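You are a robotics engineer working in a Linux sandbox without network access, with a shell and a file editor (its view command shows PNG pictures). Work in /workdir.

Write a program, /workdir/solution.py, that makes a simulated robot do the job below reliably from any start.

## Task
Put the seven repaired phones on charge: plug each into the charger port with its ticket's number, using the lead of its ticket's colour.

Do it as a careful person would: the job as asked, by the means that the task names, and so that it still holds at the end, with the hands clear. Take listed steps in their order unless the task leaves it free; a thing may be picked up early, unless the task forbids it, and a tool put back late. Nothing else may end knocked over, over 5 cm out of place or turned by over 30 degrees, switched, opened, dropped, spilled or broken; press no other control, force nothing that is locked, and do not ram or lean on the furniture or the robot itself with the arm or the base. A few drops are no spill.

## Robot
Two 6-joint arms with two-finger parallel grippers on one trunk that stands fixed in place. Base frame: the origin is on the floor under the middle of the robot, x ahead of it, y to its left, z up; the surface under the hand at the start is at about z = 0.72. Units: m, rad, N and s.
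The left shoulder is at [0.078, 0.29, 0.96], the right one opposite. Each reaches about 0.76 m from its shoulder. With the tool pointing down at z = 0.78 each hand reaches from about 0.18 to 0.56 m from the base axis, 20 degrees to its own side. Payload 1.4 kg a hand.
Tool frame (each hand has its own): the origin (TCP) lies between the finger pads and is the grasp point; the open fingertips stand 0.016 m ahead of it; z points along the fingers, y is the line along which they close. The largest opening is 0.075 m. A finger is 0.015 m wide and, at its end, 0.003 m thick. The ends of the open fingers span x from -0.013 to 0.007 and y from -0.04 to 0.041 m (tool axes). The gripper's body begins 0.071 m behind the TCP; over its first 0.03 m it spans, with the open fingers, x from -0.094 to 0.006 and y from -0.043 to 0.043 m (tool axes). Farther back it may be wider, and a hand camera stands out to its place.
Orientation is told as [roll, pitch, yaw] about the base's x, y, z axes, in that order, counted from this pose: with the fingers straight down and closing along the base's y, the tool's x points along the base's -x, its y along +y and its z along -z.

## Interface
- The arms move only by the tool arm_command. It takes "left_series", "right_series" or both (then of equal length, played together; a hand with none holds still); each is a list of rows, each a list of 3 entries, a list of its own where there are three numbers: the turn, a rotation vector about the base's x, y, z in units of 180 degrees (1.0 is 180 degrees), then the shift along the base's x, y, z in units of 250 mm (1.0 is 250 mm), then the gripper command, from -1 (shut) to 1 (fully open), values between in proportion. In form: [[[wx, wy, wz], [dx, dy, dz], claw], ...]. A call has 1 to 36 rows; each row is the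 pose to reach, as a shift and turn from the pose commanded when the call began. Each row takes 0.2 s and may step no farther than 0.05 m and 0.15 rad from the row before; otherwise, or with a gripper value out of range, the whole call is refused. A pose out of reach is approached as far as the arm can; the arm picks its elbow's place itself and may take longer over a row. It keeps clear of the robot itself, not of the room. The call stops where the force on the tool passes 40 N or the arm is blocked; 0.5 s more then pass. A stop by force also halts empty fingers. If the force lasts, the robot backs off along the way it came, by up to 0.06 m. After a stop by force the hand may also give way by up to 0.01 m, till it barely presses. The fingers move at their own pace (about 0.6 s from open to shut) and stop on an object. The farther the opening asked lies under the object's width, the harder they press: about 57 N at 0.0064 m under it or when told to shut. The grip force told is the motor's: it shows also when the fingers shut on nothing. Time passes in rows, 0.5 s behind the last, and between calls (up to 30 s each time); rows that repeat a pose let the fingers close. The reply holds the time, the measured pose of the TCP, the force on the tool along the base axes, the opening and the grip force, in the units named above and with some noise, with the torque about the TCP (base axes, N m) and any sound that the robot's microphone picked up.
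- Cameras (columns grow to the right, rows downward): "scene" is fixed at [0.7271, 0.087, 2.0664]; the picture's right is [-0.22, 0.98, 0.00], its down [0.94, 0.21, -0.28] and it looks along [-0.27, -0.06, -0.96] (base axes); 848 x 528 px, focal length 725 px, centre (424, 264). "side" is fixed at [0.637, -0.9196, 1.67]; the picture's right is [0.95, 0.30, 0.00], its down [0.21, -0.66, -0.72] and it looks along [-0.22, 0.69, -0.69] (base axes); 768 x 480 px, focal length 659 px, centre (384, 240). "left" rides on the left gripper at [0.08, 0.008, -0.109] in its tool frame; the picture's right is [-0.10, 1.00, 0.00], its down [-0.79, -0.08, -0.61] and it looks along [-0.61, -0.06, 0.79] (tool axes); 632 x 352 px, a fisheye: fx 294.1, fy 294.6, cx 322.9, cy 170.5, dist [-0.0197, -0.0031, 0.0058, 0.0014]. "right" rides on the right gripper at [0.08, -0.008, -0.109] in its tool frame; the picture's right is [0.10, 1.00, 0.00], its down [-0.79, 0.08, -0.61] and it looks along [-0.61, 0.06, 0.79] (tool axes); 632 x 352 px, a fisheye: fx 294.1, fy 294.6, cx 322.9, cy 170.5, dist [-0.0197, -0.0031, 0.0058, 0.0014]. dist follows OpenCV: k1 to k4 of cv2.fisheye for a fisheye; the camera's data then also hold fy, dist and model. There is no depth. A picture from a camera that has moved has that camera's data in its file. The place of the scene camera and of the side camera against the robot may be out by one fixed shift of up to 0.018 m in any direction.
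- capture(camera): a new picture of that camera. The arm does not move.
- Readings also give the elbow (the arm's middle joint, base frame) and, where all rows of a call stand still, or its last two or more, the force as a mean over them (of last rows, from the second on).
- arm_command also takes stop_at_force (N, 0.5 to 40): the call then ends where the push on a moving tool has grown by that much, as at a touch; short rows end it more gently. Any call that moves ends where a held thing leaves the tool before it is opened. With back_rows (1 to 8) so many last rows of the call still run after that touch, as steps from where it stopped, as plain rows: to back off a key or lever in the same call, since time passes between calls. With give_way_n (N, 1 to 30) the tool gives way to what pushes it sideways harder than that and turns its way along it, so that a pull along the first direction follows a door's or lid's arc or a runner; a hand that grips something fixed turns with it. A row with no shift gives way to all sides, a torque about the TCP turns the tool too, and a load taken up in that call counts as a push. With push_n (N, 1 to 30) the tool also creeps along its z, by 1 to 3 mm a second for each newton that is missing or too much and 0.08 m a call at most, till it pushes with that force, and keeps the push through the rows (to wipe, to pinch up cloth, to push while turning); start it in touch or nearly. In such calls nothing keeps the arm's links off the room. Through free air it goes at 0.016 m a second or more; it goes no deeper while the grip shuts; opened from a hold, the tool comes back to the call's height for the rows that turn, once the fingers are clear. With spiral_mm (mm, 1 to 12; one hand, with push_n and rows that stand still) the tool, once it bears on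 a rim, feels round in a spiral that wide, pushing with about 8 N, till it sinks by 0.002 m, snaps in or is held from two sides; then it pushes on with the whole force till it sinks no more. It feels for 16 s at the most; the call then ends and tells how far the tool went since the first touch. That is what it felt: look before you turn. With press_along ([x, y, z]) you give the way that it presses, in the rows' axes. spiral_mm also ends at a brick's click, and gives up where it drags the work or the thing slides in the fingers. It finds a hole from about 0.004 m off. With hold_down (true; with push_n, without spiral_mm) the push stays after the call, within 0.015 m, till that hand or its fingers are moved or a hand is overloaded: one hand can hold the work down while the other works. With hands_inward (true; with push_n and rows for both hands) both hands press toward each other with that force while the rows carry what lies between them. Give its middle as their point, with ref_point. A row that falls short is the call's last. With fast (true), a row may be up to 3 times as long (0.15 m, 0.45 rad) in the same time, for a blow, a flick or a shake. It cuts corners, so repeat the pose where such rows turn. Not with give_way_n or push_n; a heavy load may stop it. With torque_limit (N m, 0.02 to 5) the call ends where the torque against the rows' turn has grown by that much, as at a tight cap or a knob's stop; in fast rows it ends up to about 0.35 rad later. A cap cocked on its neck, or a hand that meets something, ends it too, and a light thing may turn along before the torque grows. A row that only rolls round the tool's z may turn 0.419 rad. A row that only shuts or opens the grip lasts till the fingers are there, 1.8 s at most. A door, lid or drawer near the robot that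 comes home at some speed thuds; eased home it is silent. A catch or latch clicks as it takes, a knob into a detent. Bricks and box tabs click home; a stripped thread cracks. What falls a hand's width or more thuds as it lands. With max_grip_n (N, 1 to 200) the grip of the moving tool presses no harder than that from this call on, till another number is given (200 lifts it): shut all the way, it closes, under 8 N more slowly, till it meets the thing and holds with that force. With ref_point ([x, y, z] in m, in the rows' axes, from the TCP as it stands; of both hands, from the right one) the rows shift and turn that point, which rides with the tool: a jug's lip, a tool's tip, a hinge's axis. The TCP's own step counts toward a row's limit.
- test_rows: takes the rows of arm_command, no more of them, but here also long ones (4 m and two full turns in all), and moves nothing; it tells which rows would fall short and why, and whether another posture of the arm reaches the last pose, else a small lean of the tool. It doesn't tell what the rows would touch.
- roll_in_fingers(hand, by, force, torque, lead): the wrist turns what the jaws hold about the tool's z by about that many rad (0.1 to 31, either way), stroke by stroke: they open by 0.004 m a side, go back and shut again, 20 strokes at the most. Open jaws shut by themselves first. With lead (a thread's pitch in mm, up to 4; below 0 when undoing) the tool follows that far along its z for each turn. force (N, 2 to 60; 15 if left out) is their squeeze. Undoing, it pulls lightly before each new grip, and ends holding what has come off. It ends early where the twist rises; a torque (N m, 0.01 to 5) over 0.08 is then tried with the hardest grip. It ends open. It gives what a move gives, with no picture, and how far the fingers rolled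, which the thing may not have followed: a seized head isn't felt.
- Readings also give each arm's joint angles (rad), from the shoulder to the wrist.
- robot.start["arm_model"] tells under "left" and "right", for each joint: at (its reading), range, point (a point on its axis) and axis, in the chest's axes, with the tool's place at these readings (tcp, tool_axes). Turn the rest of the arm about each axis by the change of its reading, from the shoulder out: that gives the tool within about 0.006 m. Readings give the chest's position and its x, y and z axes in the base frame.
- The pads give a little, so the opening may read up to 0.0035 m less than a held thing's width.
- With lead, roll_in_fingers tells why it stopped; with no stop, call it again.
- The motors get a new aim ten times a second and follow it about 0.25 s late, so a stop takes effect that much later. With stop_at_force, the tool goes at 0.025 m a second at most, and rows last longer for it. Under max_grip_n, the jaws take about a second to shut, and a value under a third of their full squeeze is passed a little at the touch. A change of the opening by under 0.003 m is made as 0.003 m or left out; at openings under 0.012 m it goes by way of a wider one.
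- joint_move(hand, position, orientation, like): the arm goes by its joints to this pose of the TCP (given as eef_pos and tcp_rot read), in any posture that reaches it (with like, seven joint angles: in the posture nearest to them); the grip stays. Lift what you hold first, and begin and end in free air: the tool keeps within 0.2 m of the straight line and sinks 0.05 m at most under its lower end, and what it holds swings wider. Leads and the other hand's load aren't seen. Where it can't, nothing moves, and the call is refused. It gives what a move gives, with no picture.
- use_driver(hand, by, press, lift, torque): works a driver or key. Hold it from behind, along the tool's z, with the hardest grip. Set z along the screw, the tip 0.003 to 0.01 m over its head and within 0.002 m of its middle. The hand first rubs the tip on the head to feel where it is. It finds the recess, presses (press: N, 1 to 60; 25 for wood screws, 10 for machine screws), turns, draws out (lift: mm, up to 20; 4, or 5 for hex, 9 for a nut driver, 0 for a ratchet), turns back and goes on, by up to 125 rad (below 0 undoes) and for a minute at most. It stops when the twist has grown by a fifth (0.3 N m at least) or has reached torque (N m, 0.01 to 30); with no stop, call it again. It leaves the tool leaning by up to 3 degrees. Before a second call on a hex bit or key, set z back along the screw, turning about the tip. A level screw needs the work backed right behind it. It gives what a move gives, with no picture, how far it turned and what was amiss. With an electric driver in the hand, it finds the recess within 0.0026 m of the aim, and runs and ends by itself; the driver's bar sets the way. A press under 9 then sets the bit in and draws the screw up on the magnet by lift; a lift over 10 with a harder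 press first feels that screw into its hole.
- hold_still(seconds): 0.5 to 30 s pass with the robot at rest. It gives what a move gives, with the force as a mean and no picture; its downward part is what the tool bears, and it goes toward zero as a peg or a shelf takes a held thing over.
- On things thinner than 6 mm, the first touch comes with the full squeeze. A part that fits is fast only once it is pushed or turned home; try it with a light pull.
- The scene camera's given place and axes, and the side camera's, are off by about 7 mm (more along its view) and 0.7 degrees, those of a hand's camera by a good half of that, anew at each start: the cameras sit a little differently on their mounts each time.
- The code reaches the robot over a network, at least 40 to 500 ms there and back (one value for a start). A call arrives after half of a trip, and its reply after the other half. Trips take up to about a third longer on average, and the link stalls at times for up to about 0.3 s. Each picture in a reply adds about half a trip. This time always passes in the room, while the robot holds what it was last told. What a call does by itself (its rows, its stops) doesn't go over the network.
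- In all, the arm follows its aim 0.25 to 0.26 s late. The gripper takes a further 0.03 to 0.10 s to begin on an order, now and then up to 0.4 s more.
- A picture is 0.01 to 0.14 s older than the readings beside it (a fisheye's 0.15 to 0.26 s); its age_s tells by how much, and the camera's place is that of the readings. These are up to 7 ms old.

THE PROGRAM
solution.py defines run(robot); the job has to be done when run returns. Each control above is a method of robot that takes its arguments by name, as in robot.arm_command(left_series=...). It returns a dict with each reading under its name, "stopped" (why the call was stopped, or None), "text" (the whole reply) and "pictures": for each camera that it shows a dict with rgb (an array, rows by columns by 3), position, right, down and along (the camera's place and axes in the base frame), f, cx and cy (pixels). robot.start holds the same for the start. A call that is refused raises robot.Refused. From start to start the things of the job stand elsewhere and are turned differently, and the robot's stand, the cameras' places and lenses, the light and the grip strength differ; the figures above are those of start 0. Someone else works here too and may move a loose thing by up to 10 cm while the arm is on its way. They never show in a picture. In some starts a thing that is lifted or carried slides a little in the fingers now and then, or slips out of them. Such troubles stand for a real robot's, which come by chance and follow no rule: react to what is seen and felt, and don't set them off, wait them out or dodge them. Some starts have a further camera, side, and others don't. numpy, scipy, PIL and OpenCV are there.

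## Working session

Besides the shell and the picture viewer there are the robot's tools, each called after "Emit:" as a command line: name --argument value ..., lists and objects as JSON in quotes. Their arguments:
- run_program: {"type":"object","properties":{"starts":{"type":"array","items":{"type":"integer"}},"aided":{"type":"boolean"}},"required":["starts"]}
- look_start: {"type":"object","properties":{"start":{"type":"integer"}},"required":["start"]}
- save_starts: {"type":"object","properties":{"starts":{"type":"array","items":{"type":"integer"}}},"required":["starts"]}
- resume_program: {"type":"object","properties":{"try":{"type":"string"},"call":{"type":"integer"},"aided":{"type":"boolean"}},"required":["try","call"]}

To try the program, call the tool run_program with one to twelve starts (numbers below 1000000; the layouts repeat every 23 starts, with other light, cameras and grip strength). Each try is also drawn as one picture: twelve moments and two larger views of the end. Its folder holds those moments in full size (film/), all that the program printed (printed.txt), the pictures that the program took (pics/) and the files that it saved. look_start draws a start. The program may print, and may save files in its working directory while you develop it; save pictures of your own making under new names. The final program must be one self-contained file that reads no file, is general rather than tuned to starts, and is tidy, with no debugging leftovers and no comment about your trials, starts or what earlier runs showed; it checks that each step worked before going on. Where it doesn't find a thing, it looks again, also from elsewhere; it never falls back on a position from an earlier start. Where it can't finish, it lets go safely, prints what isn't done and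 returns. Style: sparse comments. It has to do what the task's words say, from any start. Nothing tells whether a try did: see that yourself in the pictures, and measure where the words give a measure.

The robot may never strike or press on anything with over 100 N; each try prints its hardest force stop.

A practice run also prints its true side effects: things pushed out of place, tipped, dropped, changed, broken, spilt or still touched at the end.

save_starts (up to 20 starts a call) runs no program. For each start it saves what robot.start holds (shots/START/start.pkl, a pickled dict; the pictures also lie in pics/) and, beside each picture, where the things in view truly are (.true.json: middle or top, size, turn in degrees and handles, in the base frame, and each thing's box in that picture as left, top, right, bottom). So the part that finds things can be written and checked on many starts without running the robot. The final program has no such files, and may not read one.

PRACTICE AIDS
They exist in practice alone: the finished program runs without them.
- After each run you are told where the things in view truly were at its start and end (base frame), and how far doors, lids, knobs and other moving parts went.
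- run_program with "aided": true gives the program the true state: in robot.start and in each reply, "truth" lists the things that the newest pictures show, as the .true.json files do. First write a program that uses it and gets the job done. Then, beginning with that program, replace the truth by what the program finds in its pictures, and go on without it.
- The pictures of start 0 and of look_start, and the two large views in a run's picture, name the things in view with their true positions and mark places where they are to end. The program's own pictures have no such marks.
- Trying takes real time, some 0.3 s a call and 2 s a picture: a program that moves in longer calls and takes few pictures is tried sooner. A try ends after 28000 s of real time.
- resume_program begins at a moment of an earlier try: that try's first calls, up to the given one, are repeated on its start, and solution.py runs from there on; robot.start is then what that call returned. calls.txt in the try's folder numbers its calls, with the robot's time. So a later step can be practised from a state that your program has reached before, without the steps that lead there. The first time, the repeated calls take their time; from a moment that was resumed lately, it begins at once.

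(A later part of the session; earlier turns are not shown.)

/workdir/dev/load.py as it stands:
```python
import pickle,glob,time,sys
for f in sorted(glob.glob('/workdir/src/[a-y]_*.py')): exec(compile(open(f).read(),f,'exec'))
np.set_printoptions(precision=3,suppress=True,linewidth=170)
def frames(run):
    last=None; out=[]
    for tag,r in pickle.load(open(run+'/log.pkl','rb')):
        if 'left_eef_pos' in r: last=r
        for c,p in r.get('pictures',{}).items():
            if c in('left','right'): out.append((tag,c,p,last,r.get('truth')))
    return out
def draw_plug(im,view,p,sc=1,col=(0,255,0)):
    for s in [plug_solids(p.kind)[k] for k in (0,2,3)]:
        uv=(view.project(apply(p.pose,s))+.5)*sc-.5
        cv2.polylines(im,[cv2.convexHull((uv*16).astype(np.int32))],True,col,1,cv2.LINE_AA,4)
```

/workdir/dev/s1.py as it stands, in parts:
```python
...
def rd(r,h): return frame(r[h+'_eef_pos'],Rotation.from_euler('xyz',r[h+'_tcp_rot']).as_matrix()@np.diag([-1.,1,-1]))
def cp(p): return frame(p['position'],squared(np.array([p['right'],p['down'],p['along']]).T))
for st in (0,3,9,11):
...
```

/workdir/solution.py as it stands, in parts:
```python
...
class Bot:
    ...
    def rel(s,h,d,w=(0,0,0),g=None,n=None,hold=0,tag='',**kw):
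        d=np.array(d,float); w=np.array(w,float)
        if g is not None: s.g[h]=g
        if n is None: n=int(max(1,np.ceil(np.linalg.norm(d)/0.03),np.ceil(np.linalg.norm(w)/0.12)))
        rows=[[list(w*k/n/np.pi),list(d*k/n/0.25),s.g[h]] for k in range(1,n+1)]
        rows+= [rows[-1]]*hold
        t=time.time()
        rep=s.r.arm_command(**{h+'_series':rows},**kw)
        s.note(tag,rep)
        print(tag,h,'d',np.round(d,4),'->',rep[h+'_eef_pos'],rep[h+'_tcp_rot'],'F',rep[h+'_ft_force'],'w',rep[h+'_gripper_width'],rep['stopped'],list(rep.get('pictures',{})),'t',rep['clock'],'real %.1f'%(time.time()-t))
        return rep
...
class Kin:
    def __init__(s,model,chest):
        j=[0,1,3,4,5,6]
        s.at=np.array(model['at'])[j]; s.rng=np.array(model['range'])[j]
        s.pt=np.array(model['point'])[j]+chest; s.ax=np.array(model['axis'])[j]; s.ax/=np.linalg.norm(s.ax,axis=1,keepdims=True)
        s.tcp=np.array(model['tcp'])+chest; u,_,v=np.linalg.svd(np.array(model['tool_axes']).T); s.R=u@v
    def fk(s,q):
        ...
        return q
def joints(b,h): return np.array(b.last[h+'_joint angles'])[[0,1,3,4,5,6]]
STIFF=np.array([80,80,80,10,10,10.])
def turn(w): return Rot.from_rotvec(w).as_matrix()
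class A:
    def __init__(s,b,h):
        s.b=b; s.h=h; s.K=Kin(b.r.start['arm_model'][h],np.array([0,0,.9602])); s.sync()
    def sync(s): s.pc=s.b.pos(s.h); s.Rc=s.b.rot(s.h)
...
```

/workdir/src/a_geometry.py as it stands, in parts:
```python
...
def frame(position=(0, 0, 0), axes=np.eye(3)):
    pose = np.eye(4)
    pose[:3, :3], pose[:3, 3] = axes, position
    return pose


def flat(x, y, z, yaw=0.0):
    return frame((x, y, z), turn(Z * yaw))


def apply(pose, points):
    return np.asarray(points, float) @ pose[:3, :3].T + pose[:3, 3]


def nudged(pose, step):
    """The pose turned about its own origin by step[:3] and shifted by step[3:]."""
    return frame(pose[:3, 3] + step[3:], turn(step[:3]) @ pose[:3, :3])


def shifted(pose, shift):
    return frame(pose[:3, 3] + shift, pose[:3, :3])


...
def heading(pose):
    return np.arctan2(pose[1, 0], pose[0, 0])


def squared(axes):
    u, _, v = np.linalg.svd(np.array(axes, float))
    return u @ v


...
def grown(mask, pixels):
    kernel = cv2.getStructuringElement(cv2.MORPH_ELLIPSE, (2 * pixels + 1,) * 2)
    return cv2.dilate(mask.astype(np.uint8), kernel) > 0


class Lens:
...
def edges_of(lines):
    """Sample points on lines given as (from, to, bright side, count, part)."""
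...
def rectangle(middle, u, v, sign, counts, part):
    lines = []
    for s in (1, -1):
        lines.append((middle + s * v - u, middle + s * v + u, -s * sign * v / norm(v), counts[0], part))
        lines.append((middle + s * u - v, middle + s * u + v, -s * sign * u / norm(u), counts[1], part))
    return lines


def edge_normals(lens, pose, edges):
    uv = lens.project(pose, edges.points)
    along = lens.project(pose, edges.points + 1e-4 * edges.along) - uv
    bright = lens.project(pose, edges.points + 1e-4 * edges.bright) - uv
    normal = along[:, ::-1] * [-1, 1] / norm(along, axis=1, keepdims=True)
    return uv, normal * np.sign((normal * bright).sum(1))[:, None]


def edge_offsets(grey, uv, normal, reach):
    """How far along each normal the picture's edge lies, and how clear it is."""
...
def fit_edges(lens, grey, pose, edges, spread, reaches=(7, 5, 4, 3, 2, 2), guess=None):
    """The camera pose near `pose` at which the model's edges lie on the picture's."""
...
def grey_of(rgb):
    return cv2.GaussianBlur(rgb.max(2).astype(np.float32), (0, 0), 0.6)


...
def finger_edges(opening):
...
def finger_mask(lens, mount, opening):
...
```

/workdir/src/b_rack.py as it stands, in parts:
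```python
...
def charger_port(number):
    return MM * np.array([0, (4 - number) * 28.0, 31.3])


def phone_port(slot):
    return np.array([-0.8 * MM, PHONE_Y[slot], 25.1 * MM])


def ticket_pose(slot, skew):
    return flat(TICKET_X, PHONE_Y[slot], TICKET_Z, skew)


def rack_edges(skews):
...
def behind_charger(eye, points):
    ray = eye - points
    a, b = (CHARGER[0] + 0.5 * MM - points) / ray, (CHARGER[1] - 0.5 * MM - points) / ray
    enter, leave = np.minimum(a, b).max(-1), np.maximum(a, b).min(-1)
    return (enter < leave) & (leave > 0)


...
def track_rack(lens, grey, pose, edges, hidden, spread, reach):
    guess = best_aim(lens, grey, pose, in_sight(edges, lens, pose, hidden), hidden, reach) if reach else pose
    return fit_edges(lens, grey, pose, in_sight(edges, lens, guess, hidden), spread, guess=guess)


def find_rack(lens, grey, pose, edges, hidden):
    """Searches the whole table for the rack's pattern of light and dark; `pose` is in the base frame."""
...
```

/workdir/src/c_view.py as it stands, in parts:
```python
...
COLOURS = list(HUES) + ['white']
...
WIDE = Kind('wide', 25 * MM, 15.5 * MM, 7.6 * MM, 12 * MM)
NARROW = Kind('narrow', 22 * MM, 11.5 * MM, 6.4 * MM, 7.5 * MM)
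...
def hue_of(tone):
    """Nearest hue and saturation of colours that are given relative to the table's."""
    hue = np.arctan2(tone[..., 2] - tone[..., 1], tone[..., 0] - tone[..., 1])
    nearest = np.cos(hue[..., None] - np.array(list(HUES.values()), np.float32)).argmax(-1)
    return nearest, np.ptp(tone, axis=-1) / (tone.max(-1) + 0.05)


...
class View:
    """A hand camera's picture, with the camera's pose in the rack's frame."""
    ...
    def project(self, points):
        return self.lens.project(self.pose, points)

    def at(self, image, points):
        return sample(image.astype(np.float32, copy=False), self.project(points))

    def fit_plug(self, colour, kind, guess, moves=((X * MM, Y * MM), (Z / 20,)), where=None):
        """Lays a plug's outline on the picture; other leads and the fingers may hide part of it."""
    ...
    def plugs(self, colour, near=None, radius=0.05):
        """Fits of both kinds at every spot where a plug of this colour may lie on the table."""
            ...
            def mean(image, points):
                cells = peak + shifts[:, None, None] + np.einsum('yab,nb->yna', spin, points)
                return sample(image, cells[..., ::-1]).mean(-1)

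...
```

```bash
cd /workdir; cat >> src/c_view.py <<'E'

# ---------------------------------------------------------------- tickets

GLYPHS = """
....###.... ...####.... ...#####... ......###.. ..#######.. ....###.... .#########.
..#####.... ..#######.. ..#######.. .....####.. .########.. ...######.. .#########.
.######.... .###..###.. .###..###.. ....#####.. .###....... ..###.###.. ......####.
..#.###.... .###...###. ..#....###. ....#####.. .###....... .###....... ......###..
....###.... .......##.. .......##.. ...##.###.. .###.###... .###....... ......###..
....###.... ......###.. ....#####.. ..###.###.. .########.. .#######... .....###...
....###.... .....###... ....####... ..##..###.. .#########. .########.. .....###...
....###.... ....####... ....#####.. .##...###.. ..#....###. .###...###. ....###....
....###.... ...###..... .......###. .##...###.. .......###. .###...###. ....###....
....###.... ..###...... .##....###. ########### .......###. .###...###. ...###.....
....###.... ..###...... .###..####. ......####. .###...###. .###...##.. ...###.....
.#########. .#########. .########.. ......###.. ..#######.. ..#######.. ...###.....
.#########. .#########. ..######... .......##.. ..######... ...#####... ...###.....
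"""
DIGITS = np.array([[[c == '#' for c in word] for word in line.split()]
                   for line in GLYPHS.strip().splitlines()], float).swapaxes(0, 1)

Ticket = namedtuple('Ticket', 'colour number skew clarity')


def read_ticket(view, slot):
    """Colour, number and skew of one ticket, or None where it can't be made out."""
    pose = ticket_pose(slot, 0)
    edges = edges_of(rectangle(pose[:3, 3], X * TICKET_HALF[0], Y * TICKET_HALF[1], 1, (8, 8), 'ticket'))
    hidden = view.at(grown(view.fingers, 2), edges.points) > 0
    if hidden.any() or behind_charger(view.pose[:3, 3], edges.points).any():
        return None
    uv, normal = edge_normals(view.lens, view.pose, edges)
    offset, clear = edge_offsets(grey_of(view.rgb), uv, normal, 3)
    moves = (np.cross(Z, edges.points - pose[:3, 3]), X, Y, edges.bright)
    slope = np.array([((view.project(edges.points + 1e-4 * m) - uv) * normal).sum(1) / 1e-4 for m in moves]).T
    skew = np.linalg.lstsq(slope * clear[:, None], offset * clear, rcond=None)[0][0]
    x, y = np.meshgrid(np.arange(13, -26, -1) * MM, np.arange(19, -20, -1) * MM, indexing='ij')
    patch = view.at(view.tone, apply(ticket_pose(slot, skew), np.dstack([x, y, 0 * x])))
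    paper = np.median(patch[:, [0, -1]], (0, 1))
    ink = norm(patch - paper, axis=2)[:, 3:-3].reshape(13, 3, 11, 3).mean((1, 3))
    likeness = np.array([np.corrcoef(ink.ravel(), digit.ravel())[0, 1] for digit in DIGITS])
    second, best = np.sort(likeness)[-2:]
    if not (best > 0.7 and best - second > 0.05):
        return None
    nearest, saturation = hue_of(paper)
    return Ticket(COLOURS[nearest] if saturation > 0.38 else 'white', likeness.argmax() + 1, skew, best)

E
cat > src/d_arm.py <<'E'

# ---------------------------------------------------------------- arms

JOINTS = [0, 1, 3, 4, 5, 6]
STIFFNESS = np.array([80, 80, 80, 10, 10, 10.0])
DOWN = np.diag([-1.0, 1.0, -1.0])
FULL_OPENING = 0.075


class Trouble(Exception):
    """A step that didn't work and may be tried again."""


def hand(x, y, z, yaw=0.0, lean=25):
    """A tool pose with the fingers leaning forward by `lean` degrees."""
    return frame((x, y, z), turn(Z * yaw) @ turn(-Y * np.radians(lean)) @ DOWN)


def camera_pose(picture):
    return frame(picture['position'], squared(np.transpose([picture[k] for k in ('right', 'down', 'along')])))


class Chain:
    def __init__(self, model, chest):
        self.home, self.limits, points, axes = (np.array(model[k])[JOINTS] for k in ('at', 'range', 'point', 'axis'))
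        self.points, self.axes = points + chest, axes / norm(axes, axis=1, keepdims=True)
        self.tool = frame(np.add(model['tcp'], chest), squared(model['tool_axes']).T)

    def forward(self, joints):
        pose, axes, points = np.eye(4), [], []
        for axis, point, spin in zip(self.axes, self.points, turn(self.axes * (joints - self.home)[:, None])):
            axes.append(pose[:3, :3] @ axis)
            points.append(apply(pose, point))
            pose = pose @ frame(point - spin @ point, spin)
        pose = pose @ self.tool
        return pose, np.c_[axes, np.cross(axes, pose[:3, 3] - points)].T

    def inverse(self, goal, joints):
        for _ in range(25):
            pose, jacobian = self.forward(joints)
            error = gap(goal, pose)
            if abs(error).max() < 2e-5:
                break
            step = np.linalg.solve(jacobian.T @ jacobian + 1e-5 * np.eye(6), jacobian.T @ error)
            joints = joints + step * min(1, 0.4 / abs(step).max())
        return joints, norm(error)


class Calibration:
    """Kalman filter for the rack's place and for each arm's joint offsets."""

    def __init__(self):
        self.state = np.zeros(28)
        self.variance = np.diag(np.r_[0.3, 0.3, 0.004, 0.3, ([0.03] * 6 + [0.004] * 3 + [0.002] * 3) * 2] ** 2)
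        self.state[0] = 0.5

    def parts(self, side, state=None):
        state = self.state if state is None else state
        own = state[4:16] if side == 'left' else state[16:]
        return flat(state[0], state[1], TABLE_HEIGHT + state[2], state[3]), own[:6], nudged(np.eye(4), own[6:])

    def tool(self, arm, state=None):
        rack, offsets, wrist = self.parts(arm.side, state)
        return inv(rack) @ arm.chain.forward(arm.joints + offsets)[0] @ arm.model_error @ wrist

    def update(self, arm, fit):
        noise = inv(fit.information) + np.diag(np.repeat([0.004, 0.0015], 3) ** 2)
        state = self.state
        for _ in range(3):
            camera = self.tool(arm, state) @ arm.mount
            slope = np.array([gap(self.tool(arm, state + d) @ arm.mount, camera) for d in 1e-5 * np.eye(28)]).T / 1e-5
            gain = self.variance @ slope.T @ inv(slope @ self.variance @ slope.T + noise)
            state = self.state + gain @ (gap(fit.pose, camera) + slope @ (state - self.state))
        self.state, self.variance = state, self.variance - gain @ slope @ self.variance


class Arm:
    def __init__(self, robot, side, calibration):
        self.robot, self.side, self.calibration = robot, side, calibration
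        self.chain = Chain(robot.start['arm_model'][side], np.array(robot.start['chest position']))
        self.read(robot.start)
        picture = robot.start['pictures'][side]
        self.lens = Lens(picture)
        self.given_mount = self.mount = inv(self.reading) @ camera_pose(picture)
        self.backdrop = grey_of(picture['rgb'])
        self.commanded, self.claw, self.correction = self.reading, 1.0, np.zeros(6)
        self.held = None

    def read(self, reply):
        value = lambda name: np.array(reply[self.side + '_' + name])
        self.reading = frame(value('eef_pos'), Rotation.from_euler('xyz', value('tcp_rot')).as_matrix() @ DOWN)
        self.joints, self.opening = value('joint angles')[JOINTS], float(value('gripper_width'))

    @property
    def model_error(self):
        return inv(self.chain.forward(self.joints)[0]) @ self.reading

    @property
    def pose(self):
        """Where the tool truly is, in the rack's frame."""
        return nudged(self.calibration.tool(self), self.correction)

    def solve(self, goal, seed):
        rack, offsets, wrist = self.calibration.parts(self.side)
        joints, miss = self.chain.inverse(rack @ goal @ inv(self.model_error @ wrist), seed + offsets)
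        return joints - offsets, miss

    def room(self, goal):
        """How far, in rad, the joints stay from their ends at this pose; below 0 if it's out of reach."""
        joints, miss = self.solve(goal, self.chain.home)
        low, high = self.chain.limits.T
        return -1.0 if miss > 1e-3 else min((joints - low).min(), (high - joints).min(), joints[2] - 0.35)

    def command_for(self, goal, force=None, at=None):
        """The command under which the soft joints bring the tool to `goal` while it pushes with `force`."""
        joints, miss = self.solve(nudged(goal, -self.correction), self.joints)
        if miss > 0.01:
            raise Trouble('the %s arm cannot reach there' % self.side)
        if force is not None:
            axes = self.calibration.parts(self.side)[0][:3, :3]
            load = np.r_[axes @ np.cross(goal[:3, :3] @ at, force), axes @ force]
            joints = joints + self.chain.forward(joints)[1].T @ load / STIFFNESS
        return self.chain.forward(joints)[0] @ self.model_error

    def play(self, commands, stride=0.03, rest=2):
        """Runs through the commands; tells why the arm stopped, if it did, and what was heard."""
        path = [self.commanded]
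        for command in commands:
            origin, step = path[-1], gap(command, path[-1])
            count = int(max(norm(step[3:]) / stride, norm(step[:3]) / 0.12)) + 1
            path += [nudged(origin, step * (k + 1) / count) for k in range(count)]
        path, heard = path[1:] + path[-1:] * rest, ''
        while path:
            steps = [gap(pose, self.commanded) for pose in path[:36]]
            rows = [[list(step[:3] / np.pi), list(step[3:] / 0.25), self.claw] for step in steps]
            reply = self.robot.arm_command(**{self.side + '_series': rows})
            self.read(reply)
            heard += ' '.join(line for line in reply['text'].splitlines() if line.startswith('heard'))
            if reply['stopped']:
                self.commanded = self.reading
                note('STOP', self.side, reply['stopped'][:150])  #D
                return reply['stopped'], heard
            self.commanded, path = path[:36][-1], path[36:]
        return None, heard

    def move(self, *goals, **pace):
        stopped, _ = self.play([self.command_for(goal) for goal in goals], **pace)
        if stopped:
            raise Trouble('the %s arm was stopped on its way' % self.side)
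        self.commanded = nudged(self.commanded, 0.5 * gap(self.reading, self.commanded))

    def set_jaws(self, opening):
        self.claw = float(np.clip(2 * opening / FULL_OPENING - 1, -1, 1))

    def work_jaws(self, opening):
        self.set_jaws(opening)
        self.play([self.commanded], rest=4)

    def picture(self):
        picture = self.robot.capture(camera=self.side)['pictures'][self.side]
        self.reading = camera_pose(picture) @ inv(self.given_mount)
        if self.opening > FULL_OPENING - MM:
            self.backdrop = np.maximum(self.backdrop, grey_of(picture['rgb']))
        return picture['rgb']

    def find_mount(self):
        """Places the camera on the hand by the open fingers, which stay dark in every picture."""
        fit = fit_edges(self.lens, self.backdrop, self.given_mount, finger_edges(FULL_OPENING), (0.005, 0.004),
                        (22, 16, 12, 8, 5, 4, 3, 2, 2))
        note('mount', self.side, fit.share, gap(fit.pose, self.given_mount) * 1e3)  #D
        if fit.share > 0.6:
            self.mount = fit.pose

E
cat > src/e_job.py <<'E'

# ---------------------------------------------------------------- the job

TRAVEL_HEIGHT = 0.085
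CARRY_HEIGHT = 0.048


def tip_of(kind):
    return X * (kind.length / 2 + kind.shell)


def grip_pose(plug_pose, kind, inset=4 * MM, lift=0.0):
    """The tool pose whose fingertips stand `lift` over the table, `inset` ahead of the plug's rear."""
    tool = hand(0, 0, 0)
    foot = flat(*plug_pose[:2, 3], 0, heading(plug_pose))
    return foot @ shifted(tool, X * (inset - kind.length / 2) + Z * lift - apply(tool, FINGER_TIP))


class Job:
    def __init__(self, robot):
        self.calibration = Calibration()
        self.arms = [Arm(robot, side, self.calibration) for side in SIDES]
        self.edges = rack_edges([0] * 7)
        self.tickets, self.loose, self.seated = {}, {}, set()

    # ------------------------------------------------------------ seeing

    def look(self, arm):
        rgb, fingers = arm.picture(), finger_mask(arm.lens, arm.mount, arm.opening)
        hidden, expected = grown(fingers, 3), self.calibration.tool(arm) @ arm.mount
        for spread, reach in (((0.008, 0.003), 6), ((0.03, 0.01), 16)):
            fit = track_rack(arm.lens, grey_of(rgb), expected, self.edges, hidden, spread, reach)
            if fit.share > 0.5:
                self.calibration.update(arm, fit)
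                arm.correction = gap(fit.pose @ inv(arm.mount), self.calibration.tool(arm))
                break
        view = View(arm.lens, rgb, arm.pose @ arm.mount, fingers)
        note('look', arm.side, fit.matched, fit.share, gap(fit.pose, expected) * 1e3, view=view, arm=arm)  #D
        return view

    def locate_rack(self):
        for arm in self.arms:
            for x, y, z in ((0.38, 0.19, 0.93), (0.33, 0.12, 0.97), (0.43, 0.26, 0.95)):
                arm.play([hand(x, y * SIDES[arm.side], z)])
                grey = grey_of(arm.picture())
                arm.find_mount()
                hidden = grown(finger_mask(arm.lens, arm.mount, arm.opening), 3)
                fit = find_rack(arm.lens, grey, arm.reading @ arm.mount, self.edges, hidden)
                note('rack', fit.matched, fit.share)  #D
                if fit.matched > 100 and fit.share > 0.65:
                    self.calibration.update(arm, fit)
                    break
            else:
                raise Trouble('the rack was not found')

    def survey(self):
        views = []
        for arm in self.arms:
            s = SIDES[arm.side]
            self.make_way(arm)
            for x, y, z, lean in ((-0.07, 0.25, 0.21, 25), (-0.19, 0.30, 0.16, 15), (-0.19, 0.09, 0.16, 15)):
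                arm.move(hand(x, 0.03 + s * y, z, lean=lean))
                views.append(self.look(arm))
            arm.find_mount()
        for slot in range(7):
            readings = [ticket for ticket in (read_ticket(view, slot) for view in views) if ticket]
            self.tickets[slot] = max(readings, key=lambda ticket: ticket.clarity)
        note('tickets', list(self.tickets.values()))  #D
        self.edges = rack_edges([self.tickets[slot].skew for slot in range(7)])
        for colour in COLOURS:
            self.note_plugs(colour, views)

    def note_plugs(self, colour, views, near=None, radius=0.05):
        """Updates where this lead's loose plugs lie; tells the kinds that were seen."""
        places = []
        for view in views:
            for fits in view.plugs(colour, near, radius):
                best = min(fits, key=lambda plug: plug.misfit)
                distance = norm(best.pose[:3, 3] - view.pose[:3, 3])
                if best.misfit < 0.25 and best.seen > 0.45:
                    worth = best.seen * (0.3 - best.misfit) / distance ** 2
                    same = [p for p in places if norm(p[0][1][0].pose[:2, 3] - best.pose[:2, 3]) < 0.015]
                    same[0].append((worth, fits)) if same else places.append([(worth, fits)])
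        kinds = [kind for kind in (WIDE, NARROW) if (colour, kind) not in self.seated]
        if not places:
            return []
        merit = np.array([[sum(worth * (0.3 - fits[kind is NARROW].misfit) for worth, fits in place)
                           for kind in kinds] for place in places])
        seen = []
        for i, k in zip(*linear_sum_assignment(-merit)):
            plug = max(places[i], key=lambda item: item[0])[1][kinds[k] is NARROW]
            self.loose[colour, plug.kind] = plug
            note('plug', colour, plug.kind.name, plug.pose[:2, 3], np.degrees(heading(plug.pose)), plug.misfit, plug.seen, len(places))  #D
            seen.append(plug.kind)
        return seen

    # ------------------------------------------------------------ moving about

    def make_way(self, arm):
        for other in self.arms:
            if other is not arm:
                park = hand(0.26, 0.32 * SIDES[other.side], 0.97, lean=10)
                if norm(gap(park, other.reading)[3:]) > 0.02:
                    other.play([shifted(other.reading, Z * max(0, 0.85 - other.reading[2, 3])), park], rest=0)

    def travel(self, arm, goal, height=TRAVEL_HEIGHT, **pace):
        """To the goal by way of a safe height."""
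        here = arm.pose
        lifted = [shifted(pose, Z * max(0, height - pose[2, 3])) for pose in (here, goal)]
        arm.move(*(lifted if norm(gap(goal, here)[3:5]) > 0.02 else []), goal, **pace)

    def target(self, colour, kind):
        slot = next(slot for slot, ticket in self.tickets.items() if ticket.colour == colour)
        return charger_port(self.tickets[slot].number) if kind is WIDE else phone_port(slot)

    # ------------------------------------------------------------ picking up

    def pick(self, arm, colour, kind):
        self.make_way(arm)
        arm.set_jaws(kind.width + 14 * MM)
        plug = self.loose[colour, kind]
        self.travel(arm, grip_pose(plug.pose, kind, -0.03, 0.05))
        if kind not in self.note_plugs(colour, [self.look(arm)], plug.pose[:3, 3]):
            raise Trouble('the %s %s plug is not where it was' % (kind.name, colour))
        plug = self.loose[colour, kind]
        self.travel(arm, grip_pose(plug.pose, kind, lift=0.016), 0.05)
        plug = self.look(arm).fit_plug(colour, kind, plug.pose)
        goal = grip_pose(plug.pose, kind, lift=-1.5 * MM)
        arm.play([arm.command_for(goal)], stride=0.006)
        note('down', gap(arm.pose, goal) * 1e3, plug.misfit)  #D
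        arm.work_jaws(0)
        view = self.look(arm)
        lying = flat(*apply(arm.pose, apply(inv(goal), plug.pose[:3, 3]))[:2], kind.height / 2, heading(arm.pose @ frame(axes=DOWN)))
        plug = view.fit_plug(colour, kind, lying)
        arm.held = plug._replace(pose=inv(arm.pose) @ plug.pose)
        note('held', arm.opening, apply(arm.pose, FINGER_TIP)[2] * 1e3, arm.held.pose[:3, 3] * 1e3, gap(plug.pose, lying) * 1e3, plug.misfit, plug.seen)  #D
        del self.loose[colour, kind]

    # ------------------------------------------------------------ plugging in

    def holding_at(self, arm, tip):
        """The tool pose that puts the held plug's tip at this point, square to the rack."""
        return frame(tip - tip_of(arm.held.kind)) @ inv(arm.held.pose)

E
cat > dev/tail.py <<'E'

import pickle as _pk, time as _t
_LOG=[]; _N=[0]; _ROBOT=[None]
np.set_printoptions(precision=2,suppress=True,linewidth=200)
def _fmt(a):
    if isinstance(a,(float,np.floating)): return '%.4g'%a
    if isinstance(a,np.ndarray) and abs(a).max()<1 and a.size<4: return str(np.round(a*1e3,1))+'mm'
    return str(a)
def note(*a,view=None,arm=None):
    line='%d %s'%(_N[0],' '.join(map(_fmt,a))); rec=dict(line=line,call=_N[0])
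    if view is not None: rec.update(jpg=cv2.imencode('.png',view.rgb)[1],pose=view.pose,mount=arm.mount,opening=arm.opening,side=arm.side,held=arm.held and (arm.held.colour,arm.held.kind.name,arm.held.pose),rack=arm.calibration.parts(arm.side)[0],truth=_ROBOT[0].truth)
    _LOG.append(rec)
class _Spy:
    def __init__(s,r): s.r=r; s.start=r.start; s.Refused=r.Refused; s.truth=None
    def __getattr__(s,n):
        def f(**k):
            _N[0]+=1; rep=getattr(s.r,n)(**k); s.truth=rep.get('truth'); s.last=rep; return rep
        return f
_run=run
def run(robot):
    _ROBOT[0]=_Spy(robot); t=_t.time()
    try: _run(_ROBOT[0])
    finally:
        open('notes.txt','w').write('\n'.join(r['line'] for r in _LOG)+'\n'); _pk.dump(_LOG,open('notes.pkl','wb')); print('real %d s'%(_t.time()-t))
E
cat > dev/build.sh <<'E'
#!/bin/bash
# build.sh [main file]
cd /workdir; cat src/[a-y]_*.py ${1:-src/z_main.py} dev/tail.py > solution.py; python3 -m py_compile solution.py
E
chmod +x dev/build.sh
cat > dev/x1.py <<'E'
def run(robot):
    job=Job(robot); job.locate_rack(); job.survey()
    for arm,colour,kind in ((job.arms[1],'yellow',NARROW),(job.arms[1],'white',WIDE),(job.arms[0],'red',NARROW)):
        job.pick(arm,colour,kind); port=job.target(colour,kind); tip=tip_of(kind); at=apply(arm.held.pose,tip)
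        job.travel(arm,job.holding_at(arm,port-X*.03),CARRY_HEIGHT+.012); job.look(arm)
        arm.move(job.holding_at(arm,port-X*.008)); job.look(arm)
        trim=np.zeros(6)
        def cmd(d,f): return arm.command_for(nudged(job.holding_at(arm,port+np.array(d)*MM+X*f*.33*MM),trim),X*f,at)
        def where(): return (apply(arm.pose,at)-port)*1e3
        def err(d):
            e=gap(job.holding_at(arm,port+np.array(d)*MM),arm.pose); e[3:]=(np.array(d)-where())*MM; e[3]=0; return e
        for k in range(4):
            arm.play([cmd([-11,0,0],0),cmd([-8,0,0],0),cmd([-4,0,0],0)]); e=err([-4,0,0]); note('free',where(),e[:3]*57.3)
            trim+=.8*np.r_[e[:3],e[3:]-np.cross(e[:3],arm.pose[:3,:3]@at)*[0,1,1]]
        job.look(arm)
        for y,z in ((3,0),(0,3),(0,-3),(2,0),(-2,0),(0,2),(0,-2),(1,0),(0,1),(0,0),(-1,0),(0,-1)):
            arm.play([cmd([-11,y,z],0),cmd([-11,y,z],0),cmd([-8,y,z],0),cmd([-4,y,z],0),cmd([-1,y,z],0),cmd([1,y,z],2)]); a=where()
            _,h=arm.play([cmd([x,y,z],f) for x,f in ((2,4),(3,7),(4,7),(4,7),(3,4),(2,1))]); note('peck',y,z,a,where(),h)
            if where()[0]>a[0]+2 or h or where()[0]>3: break
        job.look(arm)
        for top in (10,14,18):
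            d=where(); _,h=arm.play([cmd([d[0]+x,y,z],f*top) for x,f in ((1,.3),(2,.55),(3,.8),(4,1),(4,1),(4,1),(4,.7),(4,.4),(4,.1))]); note('push',top,where(),h)
            if h: break
        job.look(arm)
        arm.work_jaws(kind.width+7*MM); arm.held=None; job.seated.add((colour,kind))
        arm.move(shifted(arm.pose,[-.012,0,.03])); arm.move(shifted(arm.pose,[-.03,0,.02])); job.look(arm)
E
dev/build.sh dev/x1.py
```

```text
(no output)
```

Emit:
run_program --starts '[0,5,10]' --aided true

```text
start 0: the program ran to its end; ended at 172 s after 103 calls; force stops 0; side effects: none; picture: runs/012_start0/film.png
truly, at the start (base frame, m): green lead middle [0.288, 0.076, 0.723]; wide green plug middle [0.422, 0.114, 0.724], turned -84.0 degrees; narrow green plug middle [0.404, 0.071, 0.723], turned -79.0 degrees; red lead middle [0.22, 0.374, 0.722]; wide red plug middle [0.358, 0.35, 0.724], turned -112.0 degrees; narrow red plug middle [0.318, 0.309, 0.724], turned -98.0 degrees; white lead middle [0.3, -0.048, 0.723]; wide white plug middle [0.419, -0.081, 0.724], turned -115.0 degrees; narrow white plug middle [0.407, -0.126, 0.723], turned -119.0 degrees; purple lead middle [0.265, -0.359, 0.722]; wide purple plug middle [0.383, -0.308, 0.724], turned -77.0 degrees; narrow purple plug middle [0.394, -0.355, 0.723], turned -77.0 degrees; yellow lead middle [0.309, -0.175, 0.722]; wide yellow plug middle [0.438, -0.183, 0.724], turned -104.0 degrees; narrow yellow plug middle [0.426, -0.229, 0.723], turned -104.0 degrees; blue lead middle [0.286, 0.268, 0.723]
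truly, at the end (base frame, m): green lead middle [0.288, 0.076, 0.723]; wide green plug middle [0.422, 0.114, 0.724], turned -84.0 degrees; narrow green plug middle [0.404, 0.071, 0.723], turned -79.0 degrees; red lead middle [0.22, 0.374, 0.722]; wide red plug middle [0.358, 0.35, 0.724], turned -112.0 degrees; narrow red plug middle [0.318, 0.309, 0.724], turned -98.0 degrees; white lead middle [0.317, -0.034, 0.724]; wide white plug middle [0.468, 0.008, 0.724], turned -75.0 degrees; narrow white plug middle [0.407, -0.126, 0.723], turned -119.0 degrees; purple lead middle [0.265, -0.359, 0.722]; wide purple plug middle [0.383, -0.308, 0.724], turned -77.0 degrees; narrow purple plug middle [0.394, -0.355, 0.723], turned -77.0 degrees; yellow lead middle [0.334, -0.196, 0.727]; wide yellow plug middle [0.438, -0.183, 0.724], turned -105.0 degrees; narrow yellow plug middle [0.479, -0.22, 0.746], turned -90.0 degrees; blue lead middle [0.286, 0.268, 0.723]
real 184 s

start 5: the program ran to its end; ended at 186 s after 107 calls; force stops 0; side effects: none; picture: runs/012_start5/film.png
truly, at the start (base frame, m): green lead middle [0.233, 0.157, 0.722]; wide green plug middle [0.354, 0.2, 0.724], turned -81.0 degrees; narrow green plug middle [0.362, 0.153, 0.723], turned -81.0 degrees; red lead middle [0.233, 0.454, 0.722]; wide red plug middle [0.361, 0.446, 0.724], turned -104.0 degrees; narrow red plug middle [0.35, 0.4, 0.723], turned -104.0 degrees; white lead middle [0.278, -0.059, 0.722]; wide white plug middle [0.387, 0.011, 0.724], turned -68.0 degrees; narrow white plug middle [0.405, -0.033, 0.723], turned -68.0 degrees; purple lead middle [0.294, -0.245, 0.723]; wide purple plug middle [0.416, -0.207, 0.724], turned -84.0 degrees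; narrow purple plug middle [0.424, -0.255, 0.723], turned -84.0 degrees; yellow lead middle [0.274, -0.161, 0.723]; wide yellow plug middle [0.394, -0.098, 0.724], turned -72.0 degrees; narrow yellow plug middle [0.397, -0.149, 0.723], turned -73.0 degrees; blue lead middle [0.31, 0.309, 0.722]
truly, at the end (base frame, m): green lead middle [0.233, 0.157, 0.722]; wide green plug middle [0.354, 0.2, 0.724], turned -81.0 degrees; narrow green plug middle [0.362, 0.153, 0.723], turned -81.0 degrees; red lead middle [0.301, 0.373, 0.724]; wide red plug middle [0.365, 0.447, 0.724], turned -93.0 degrees; narrow red plug middle [0.468, 0.359, 0.723], turned -93.0 degrees; white lead middle [0.315, 0.047, 0.724]; wide white plug middle [0.467, 0.09, 0.724], turned -82.0 degrees; narrow white plug middle [0.409, -0.032, 0.723], turned -95.0 degrees; purple lead middle [0.299, -0.239, 0.723]; wide purple plug middle [0.428, -0.206, 0.724], turned -86.0 degrees; narrow purple plug middle [0.424, -0.255, 0.723], turned -84.0 degrees; yellow lead middle [0.323, -0.151, 0.727]; wide yellow plug middle [0.395, -0.097, 0.724], turned -80.0 degrees; narrow yellow plug middle [0.479, -0.121, 0.746], turned -88.0 degrees; blue lead middle [0.31, 0.309, 0.722]
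real 231 s

start 10: the program ran to its end; ended at 230 s after 123 calls; force stops 0; side effects: none; picture: runs/012_start10/film.png
truly, at the start (base frame, m): green lead middle [0.302, 0.093, 0.722]; wide green plug middle [0.425, 0.134, 0.724], turned -82.0 degrees; narrow green plug middle [0.431, 0.087, 0.723], turned -82.0 degrees; red lead middle [0.303, 0.311, 0.723]; wide red plug middle [0.41, 0.381, 0.724], turned -62.0 degrees; narrow red plug middle [0.43, 0.337, 0.723], turned -71.0 degrees; white lead middle [0.283, -0.123, 0.723]; wide white plug middle [0.402, -0.076, 0.725], turned -79.0 degrees; narrow white plug middle [0.413, -0.122, 0.723], turned -80.0 degrees; purple lead middle [0.323, -0.291, 0.722]; wide purple plug middle [0.452, -0.299, 0.724], turned -104.0 degrees; narrow purple plug middle [0.441, -0.346, 0.723], turned -104.0 degrees; yellow lead middle [0.273, -0.158, 0.723]; wide yellow plug middle [0.403, -0.177, 0.724], turned -100.0 degrees; narrow yellow plug middle [0.383, -0.219, 0.723], turned -108.0 degrees; blue lead middle [0.285, 0.229, 0.722]
truly, at the end (base frame, m): green lead middle [0.302, 0.093, 0.722]; wide green plug middle [0.425, 0.134, 0.724], turned -82.0 degrees; narrow green plug middle [0.431, 0.087, 0.723], turned -82.0 degrees; red lead middle [0.328, 0.303, 0.728]; wide red plug middle [0.411, 0.381, 0.724], turned -64.0 degrees; narrow red plug middle [0.479, 0.308, 0.746], turned -90.0 degrees; white lead middle [0.324, -0.053, 0.723]; wide white plug middle [0.466, 0.043, 0.724], turned -66.0 degrees; narrow white plug middle [0.422, -0.122, 0.723], turned -75.0 degrees; purple lead middle [0.323, -0.291, 0.722]; wide purple plug middle [0.452, -0.299, 0.724], turned -104.0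 degrees; narrow purple plug middle [0.441, -0.346, 0.723], turned -104.0 degrees; yellow lead middle [0.305, -0.129, 0.724]; wide yellow plug middle [0.403, -0.176, 0.724], turned -107.0 degrees; narrow yellow plug middle [0.439, -0.16, 0.724], turned -100.0 degrees; blue lead middle [0.285, 0.229, 0.722]
real 299 s
```

```bash
cd /workdir; ls; ls src dev runs; wc -l src/*.py dev/x1.py dev/tail.py dev/load.py; cat runs/012_start0/notes.txt | head -120
```

```text
__pycache__
dev
pics
runs
shots
solution.py
src
start0
v
dev:
all011.pkl
am0.py
ba0.py
ba1.pkl
ba1.py
base0.py
base1.py
build.sh
c1.py
d1.py
em0.py
em1.py
f1.py
f2.pkl
f2.py
fing.py
geo.py
kin.py
load.py
lock0.py
locks.pkl
mont.py
o1.py
p1.pkl
p1.py
p2.py
p3.py
p4.py
reach.py
s1.py
t1.py
t2.py
t3.py
t4.py
tail.py
trk.py
x1.py
zoom.py

runs:
003_start0
004_start0
005_start0
006_start0
007_start0
008_start0
009_start0
010_start0
011_start0
011_start1
011_start10
011_start11
011_start2
011_start3
011_start4
011_start5
011_start6
011_start7
011_start8
011_start9
012_start0
012_start10
012_start5

src:
a_geometry.py
b_rack.py
c_view.py
d_arm.py
e_job.py
  207 src/a_geometry.py
  103 src/b_rack.py
  180 src/c_view.py
  173 src/d_arm.py
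  144 src/e_job.py
   26 dev/x1.py
   24 dev/tail.py
   14 dev/load.py
  871 total
2 mount left 0.9516 [-4.43  0.05  4.13  1.6  -1.51 -6.48]
2 rack 264 0.9888
4 mount right 0.8871 [-3.79 -0.51  3.47 -1.28 -1.84 -0.68]
4 rack 284 0.9498
7 look left 170 0.8586 [-0.83 -0.62  0.16 -0.01  0.21 -0.24]
9 look left 206 0.9581 [-0.57 -0.11  1.46  1.31 -0.01  0.74]
11 look left 229 0.9622 [ 6.15  1.18  4.8   1.71  1.53 -1.11]
11 mount left 0.9516 [-3.34 -0.4   3.56  1.69 -1.42 -6.27]
14 look right 155 0.7908 [ 4.56 -2.69 -4.95 -0.11 -2.4  -0.55]
16 look right 231 0.9352 [ 1.68 -3.1   1.92  0.88  0.75  1.55]
18 look right 249 0.9614 [-4.73  0.59 -4.43 -0.31 -0.86 -0.67]
18 mount right 0.9355 [-3.98 -0.89  3.61 -1.29 -1.85 -0.46]
18 tickets [Ticket(colour='green', number=np.int64(1), skew=np.float64(0.0007431499182116178), clarity=np.float64(0.925079811993649)), Ticket(colour='red', number=np.int64(3), skew=np.float64(-0.03375840704785323), clarity=np.float64(0.9214416561175506)), Ticket(colour='white', number=np.int64(2), skew=np.float64(0.031446941847244614), clarity=np.float64(0.9233580867250111)), Ticket(colour='purple', number=np.int64(5), skew=np.float64(0.030032038405502656), clarity=np.float64(0.9136395094232451)), Ticket(colour='yellow', number=np.int64(4), skew=np.float64(-0.0023060389864935074), clarity=np.float64(0.8940625617875819)), Ticket(colour='blue', number=np.int64(7), skew=np.float64(0.0013127797749300156), clarity=np.float64(0.9347808815172194)), Ticket(colour='orange', number=np.int64(6), skew=np.float64(-0.03535039467736826), clarity=np.float64(0.9074363828611651))]
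18 plug green wide [-68.9 177.3]mm 5.446 0.02073 0.997 2
18 plug green narrow [-86.  133.9]mm 10.64 0.02006 1 2
18 plug yellow wide [ -52.8 -120.1]mm -15.31 0.03091 0.995 2
18 plug yellow narrow [ -62.6 -166.6]mm -14.51 0.01785 1 2
18 plug orange wide [-98.3  71.8]mm -12.64 0.01656 0.9795 2
18 plug orange narrow [-137.   70.]mm 7.71 0.1123 0.9964 2
18 plug red wide [-133.5  412.1]mm -21.47 0.01545 1 2
18 plug red narrow [-171.5  370.9]mm -8.267 0.01411 0.9989 2
18 plug purple wide [-106.6 -244.3]mm 13.23 0.01368 1 2
18 plug purple narrow [ -94.8 -290.9]mm 12.17 0.01255 1 2
18 plug blue wide [-77.6 321.8]mm -16.46 0.008969 1 2
18 plug blue narrow [-87.3 274.5]mm -20.1 0.01555 0.9952 2
18 plug white wide [-72.4 -18.4]mm -25.67 0.03954 0.9823 3
18 plug white narrow [-82.8 -64. ]mm -30.75 0.04321 0.9731 3
20 look right 199 0.9707 [-3.23 -4.56  1.63 -2.11 -1.02 -0.84]
20 plug yellow wide [ -53.1 -119.8]mm -13.87 0.01066 0.9978 2
20 plug yellow narrow [ -63.  -166.7]mm -15.23 0.01843 1 2
22 look right 146 0.9733 [-3.22 -5.1  -0.02 -0.78 -0.89 -0.82]
23 down [-4.88  0.74  1.95  0.31 -0.69  0.93] 0.0152
25 look right 121 0.8521 [-2.44 -5.12 -0.78 -0.2  -1.53 -0.83]
25 held 0.0108 -0.2138 [-1.94 -0.82 13.6 ] [  0.     0.   -25.28  -0.62  -0.69   0.  ] 0.01588 0.7726
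27 look right 223 0.9177 [-3.1  -3.05 -2.12 -1.15 -1.26 -0.53]
29 look right 213 0.9221 [-2.37 -2.51  1.01 -0.8  -0.37 -0.61]
30 free [-3.99  0.15  0.06] [-150.2   66.5 -242.9]mm
31 free [-3.65  0.21  0.33] [ -60.6 -286.  -136.6]mm
32 free [-2.91  0.35  0.34] [-119.8   53.9   15.6]mm
33 free [-3.92 -0.08 -0.44] [-113.7  -58.7   12.4]mm
34 look right 201 0.9136 [-1.39 -2.39  0.27 -0.63 -0.33 -0.47]
36 peck 3 0 [2.73 1.83 2.25] [2.59 2.42 0.88] 
38 peck 0 3 [ 2.91 -0.77  4.71] [ 2.37 -0.54  2.49] 
40 peck 0 -3 [ 3.38 -0.85 -0.08] [ 3.41 -0.91  0.06] 
41 look right 195 0.9028 [-1.67 -0.61  1.45 -1.07 -0.2  -0.4 ]
42 push 10 [ 4.88 -0.48 -0.25] 
43 push 14 [ 8.51 -0.89 -0.43] heard: snap
44 look right 194 0.9194 [-0.43 -0.77  0.86 -0.99 -0.16 -0.43]
48 look right 251 0.9296 [ 0.05  0.02 -2.95 -0.04 -1.05 -0.24]
50 look right 208 0.9765 [-5.59  0.53 -3.8   1.39 -1.99 -2.61]
50 plug white wide [-72.6 -18.4]mm -24.73 0.02616 1 2
50 plug white narrow [-83.4 -63.2]mm -28.26 0.04775 1 2
52 look right 175 0.9115 [-2.74  0.55  1.65 -0.26 -0.68 -1.77]
53 down [-3.65  3.98 10.1  -1.96 -0.12  1.16] 0.08634
55 look right 158 0.8778 [-2.35  1.15  1.18  0.92 -0.89 -1.42]
55 held 0.0147 0.189 [-7.76 -2.77 16.06] [   0.      0.   -109.3     2.76   -4.4     0.  ] 0.3377 0.7421
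57 look right 214 0.8699 [-5.24  1.55 -2.59  0.32 -2.8  -2.38]
59 look right 202 0.8417 [-4.56 -1.98  2.27 -1.42 -0.98 -2.66]
60 free [-4.57  0.88 -0.55] [  72.4  128.4 -372.4]mm
61 free [-4.    0.72  0.42] [ 190.  -105.9 -152. ]mm
62 free [-6.64 -1.86 -3.28] [ 102.1 -354.7  254.4]mm
63 free [-5.   -0.08  1.51] [ -39.4  167.9 -131.5]mm
64 look right 207 0.828 [-4.26 -1.93  0.57 -1.03 -1.28 -2.49]
66 peck 3 0 [6.6  4.7  5.34] [6.26 5.02 5.2 ] 
67 look right 217 0.8645 [-3.78 -1.27  3.21 -1.43 -0.93 -2.18]
68 push 10 [6.16 5.59 4.06] 
69 push 14 [6.83 5.94 1.74] 
70 push 18 [7.16 5.6  0.74] 
71 look right 209 0.8496 [-4.15 -1.35  3.82 -1.94 -0.34 -2.21]
75 look right 274 0.9384 [-4.15  0.14 -2.43 -0.27 -1.   -1.87]
78 look left 168 0.9385 [1.06 0.64 3.08 2.51 0.12 1.66]
78 plug red wide [-134.   412.2]mm -21.02 0.01639 0.9976 2
78 plug red narrow [-171.8  370.6]mm -7.253 0.02187 1 2
80 look left 162 0.9643 [-0.29  0.28  4.95  1.78  0.55  0.57]
81 down [ -1.26  20.25  -2.24 -26.33   4.53  61.34] 0.024
83 look left 173 0.9558 [ 0.09 -0.61  3.42  1.9   0.52  0.41]
83 held 0 59.48 [10.47 -0.82 73.19] [  0.     0.   -25.43  11.99  -2.63   0.  ] 0.3834 0.9448
85 look left 230 0.9787 [-1.29 -0.63  0.55 -0.39  0.92 -0.24]
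87 look left 196 0.9949 [-1.07 -1.17  0.67 -0.49  0.84 -0.28]
88 free [-10.77   0.67  15.72] [ 152.3 -472.6 -123.8]mm
89 free [-10.48  -0.08   3.14] [-295.8 -101.6  -80.2]mm
90 free [-9.34  0.45  0.15] [-143.1   21.8 -125.9]mm
91 free [-9.36  0.7   1.36] [-169.1  309.9  158.8]mm
92 look left 182 1 [ 0.6   0.14 -0.87  0.12 -0.04  0.1 ]
94 peck 3 0 [18.04  0.62 10.94] [14.21  2.78  7.73] 
95 look left 175 1 [ 0.47 -0.79  0.28  0.28  0.38 -0.26]
96 push 10 [29.76  3.05  8.56] 
97 push 14 [50.9   3.18 11.66] 
98 push 18 [75.95  3.48 14.07] 
99 look left 107 0.9386 [ 0.8  -0.39  2.69 -1.23  0.39  0.11]
103 look left 115 0.8647 [-0.98  0.39  0.62 -1.13  0.34 -0.31]
```

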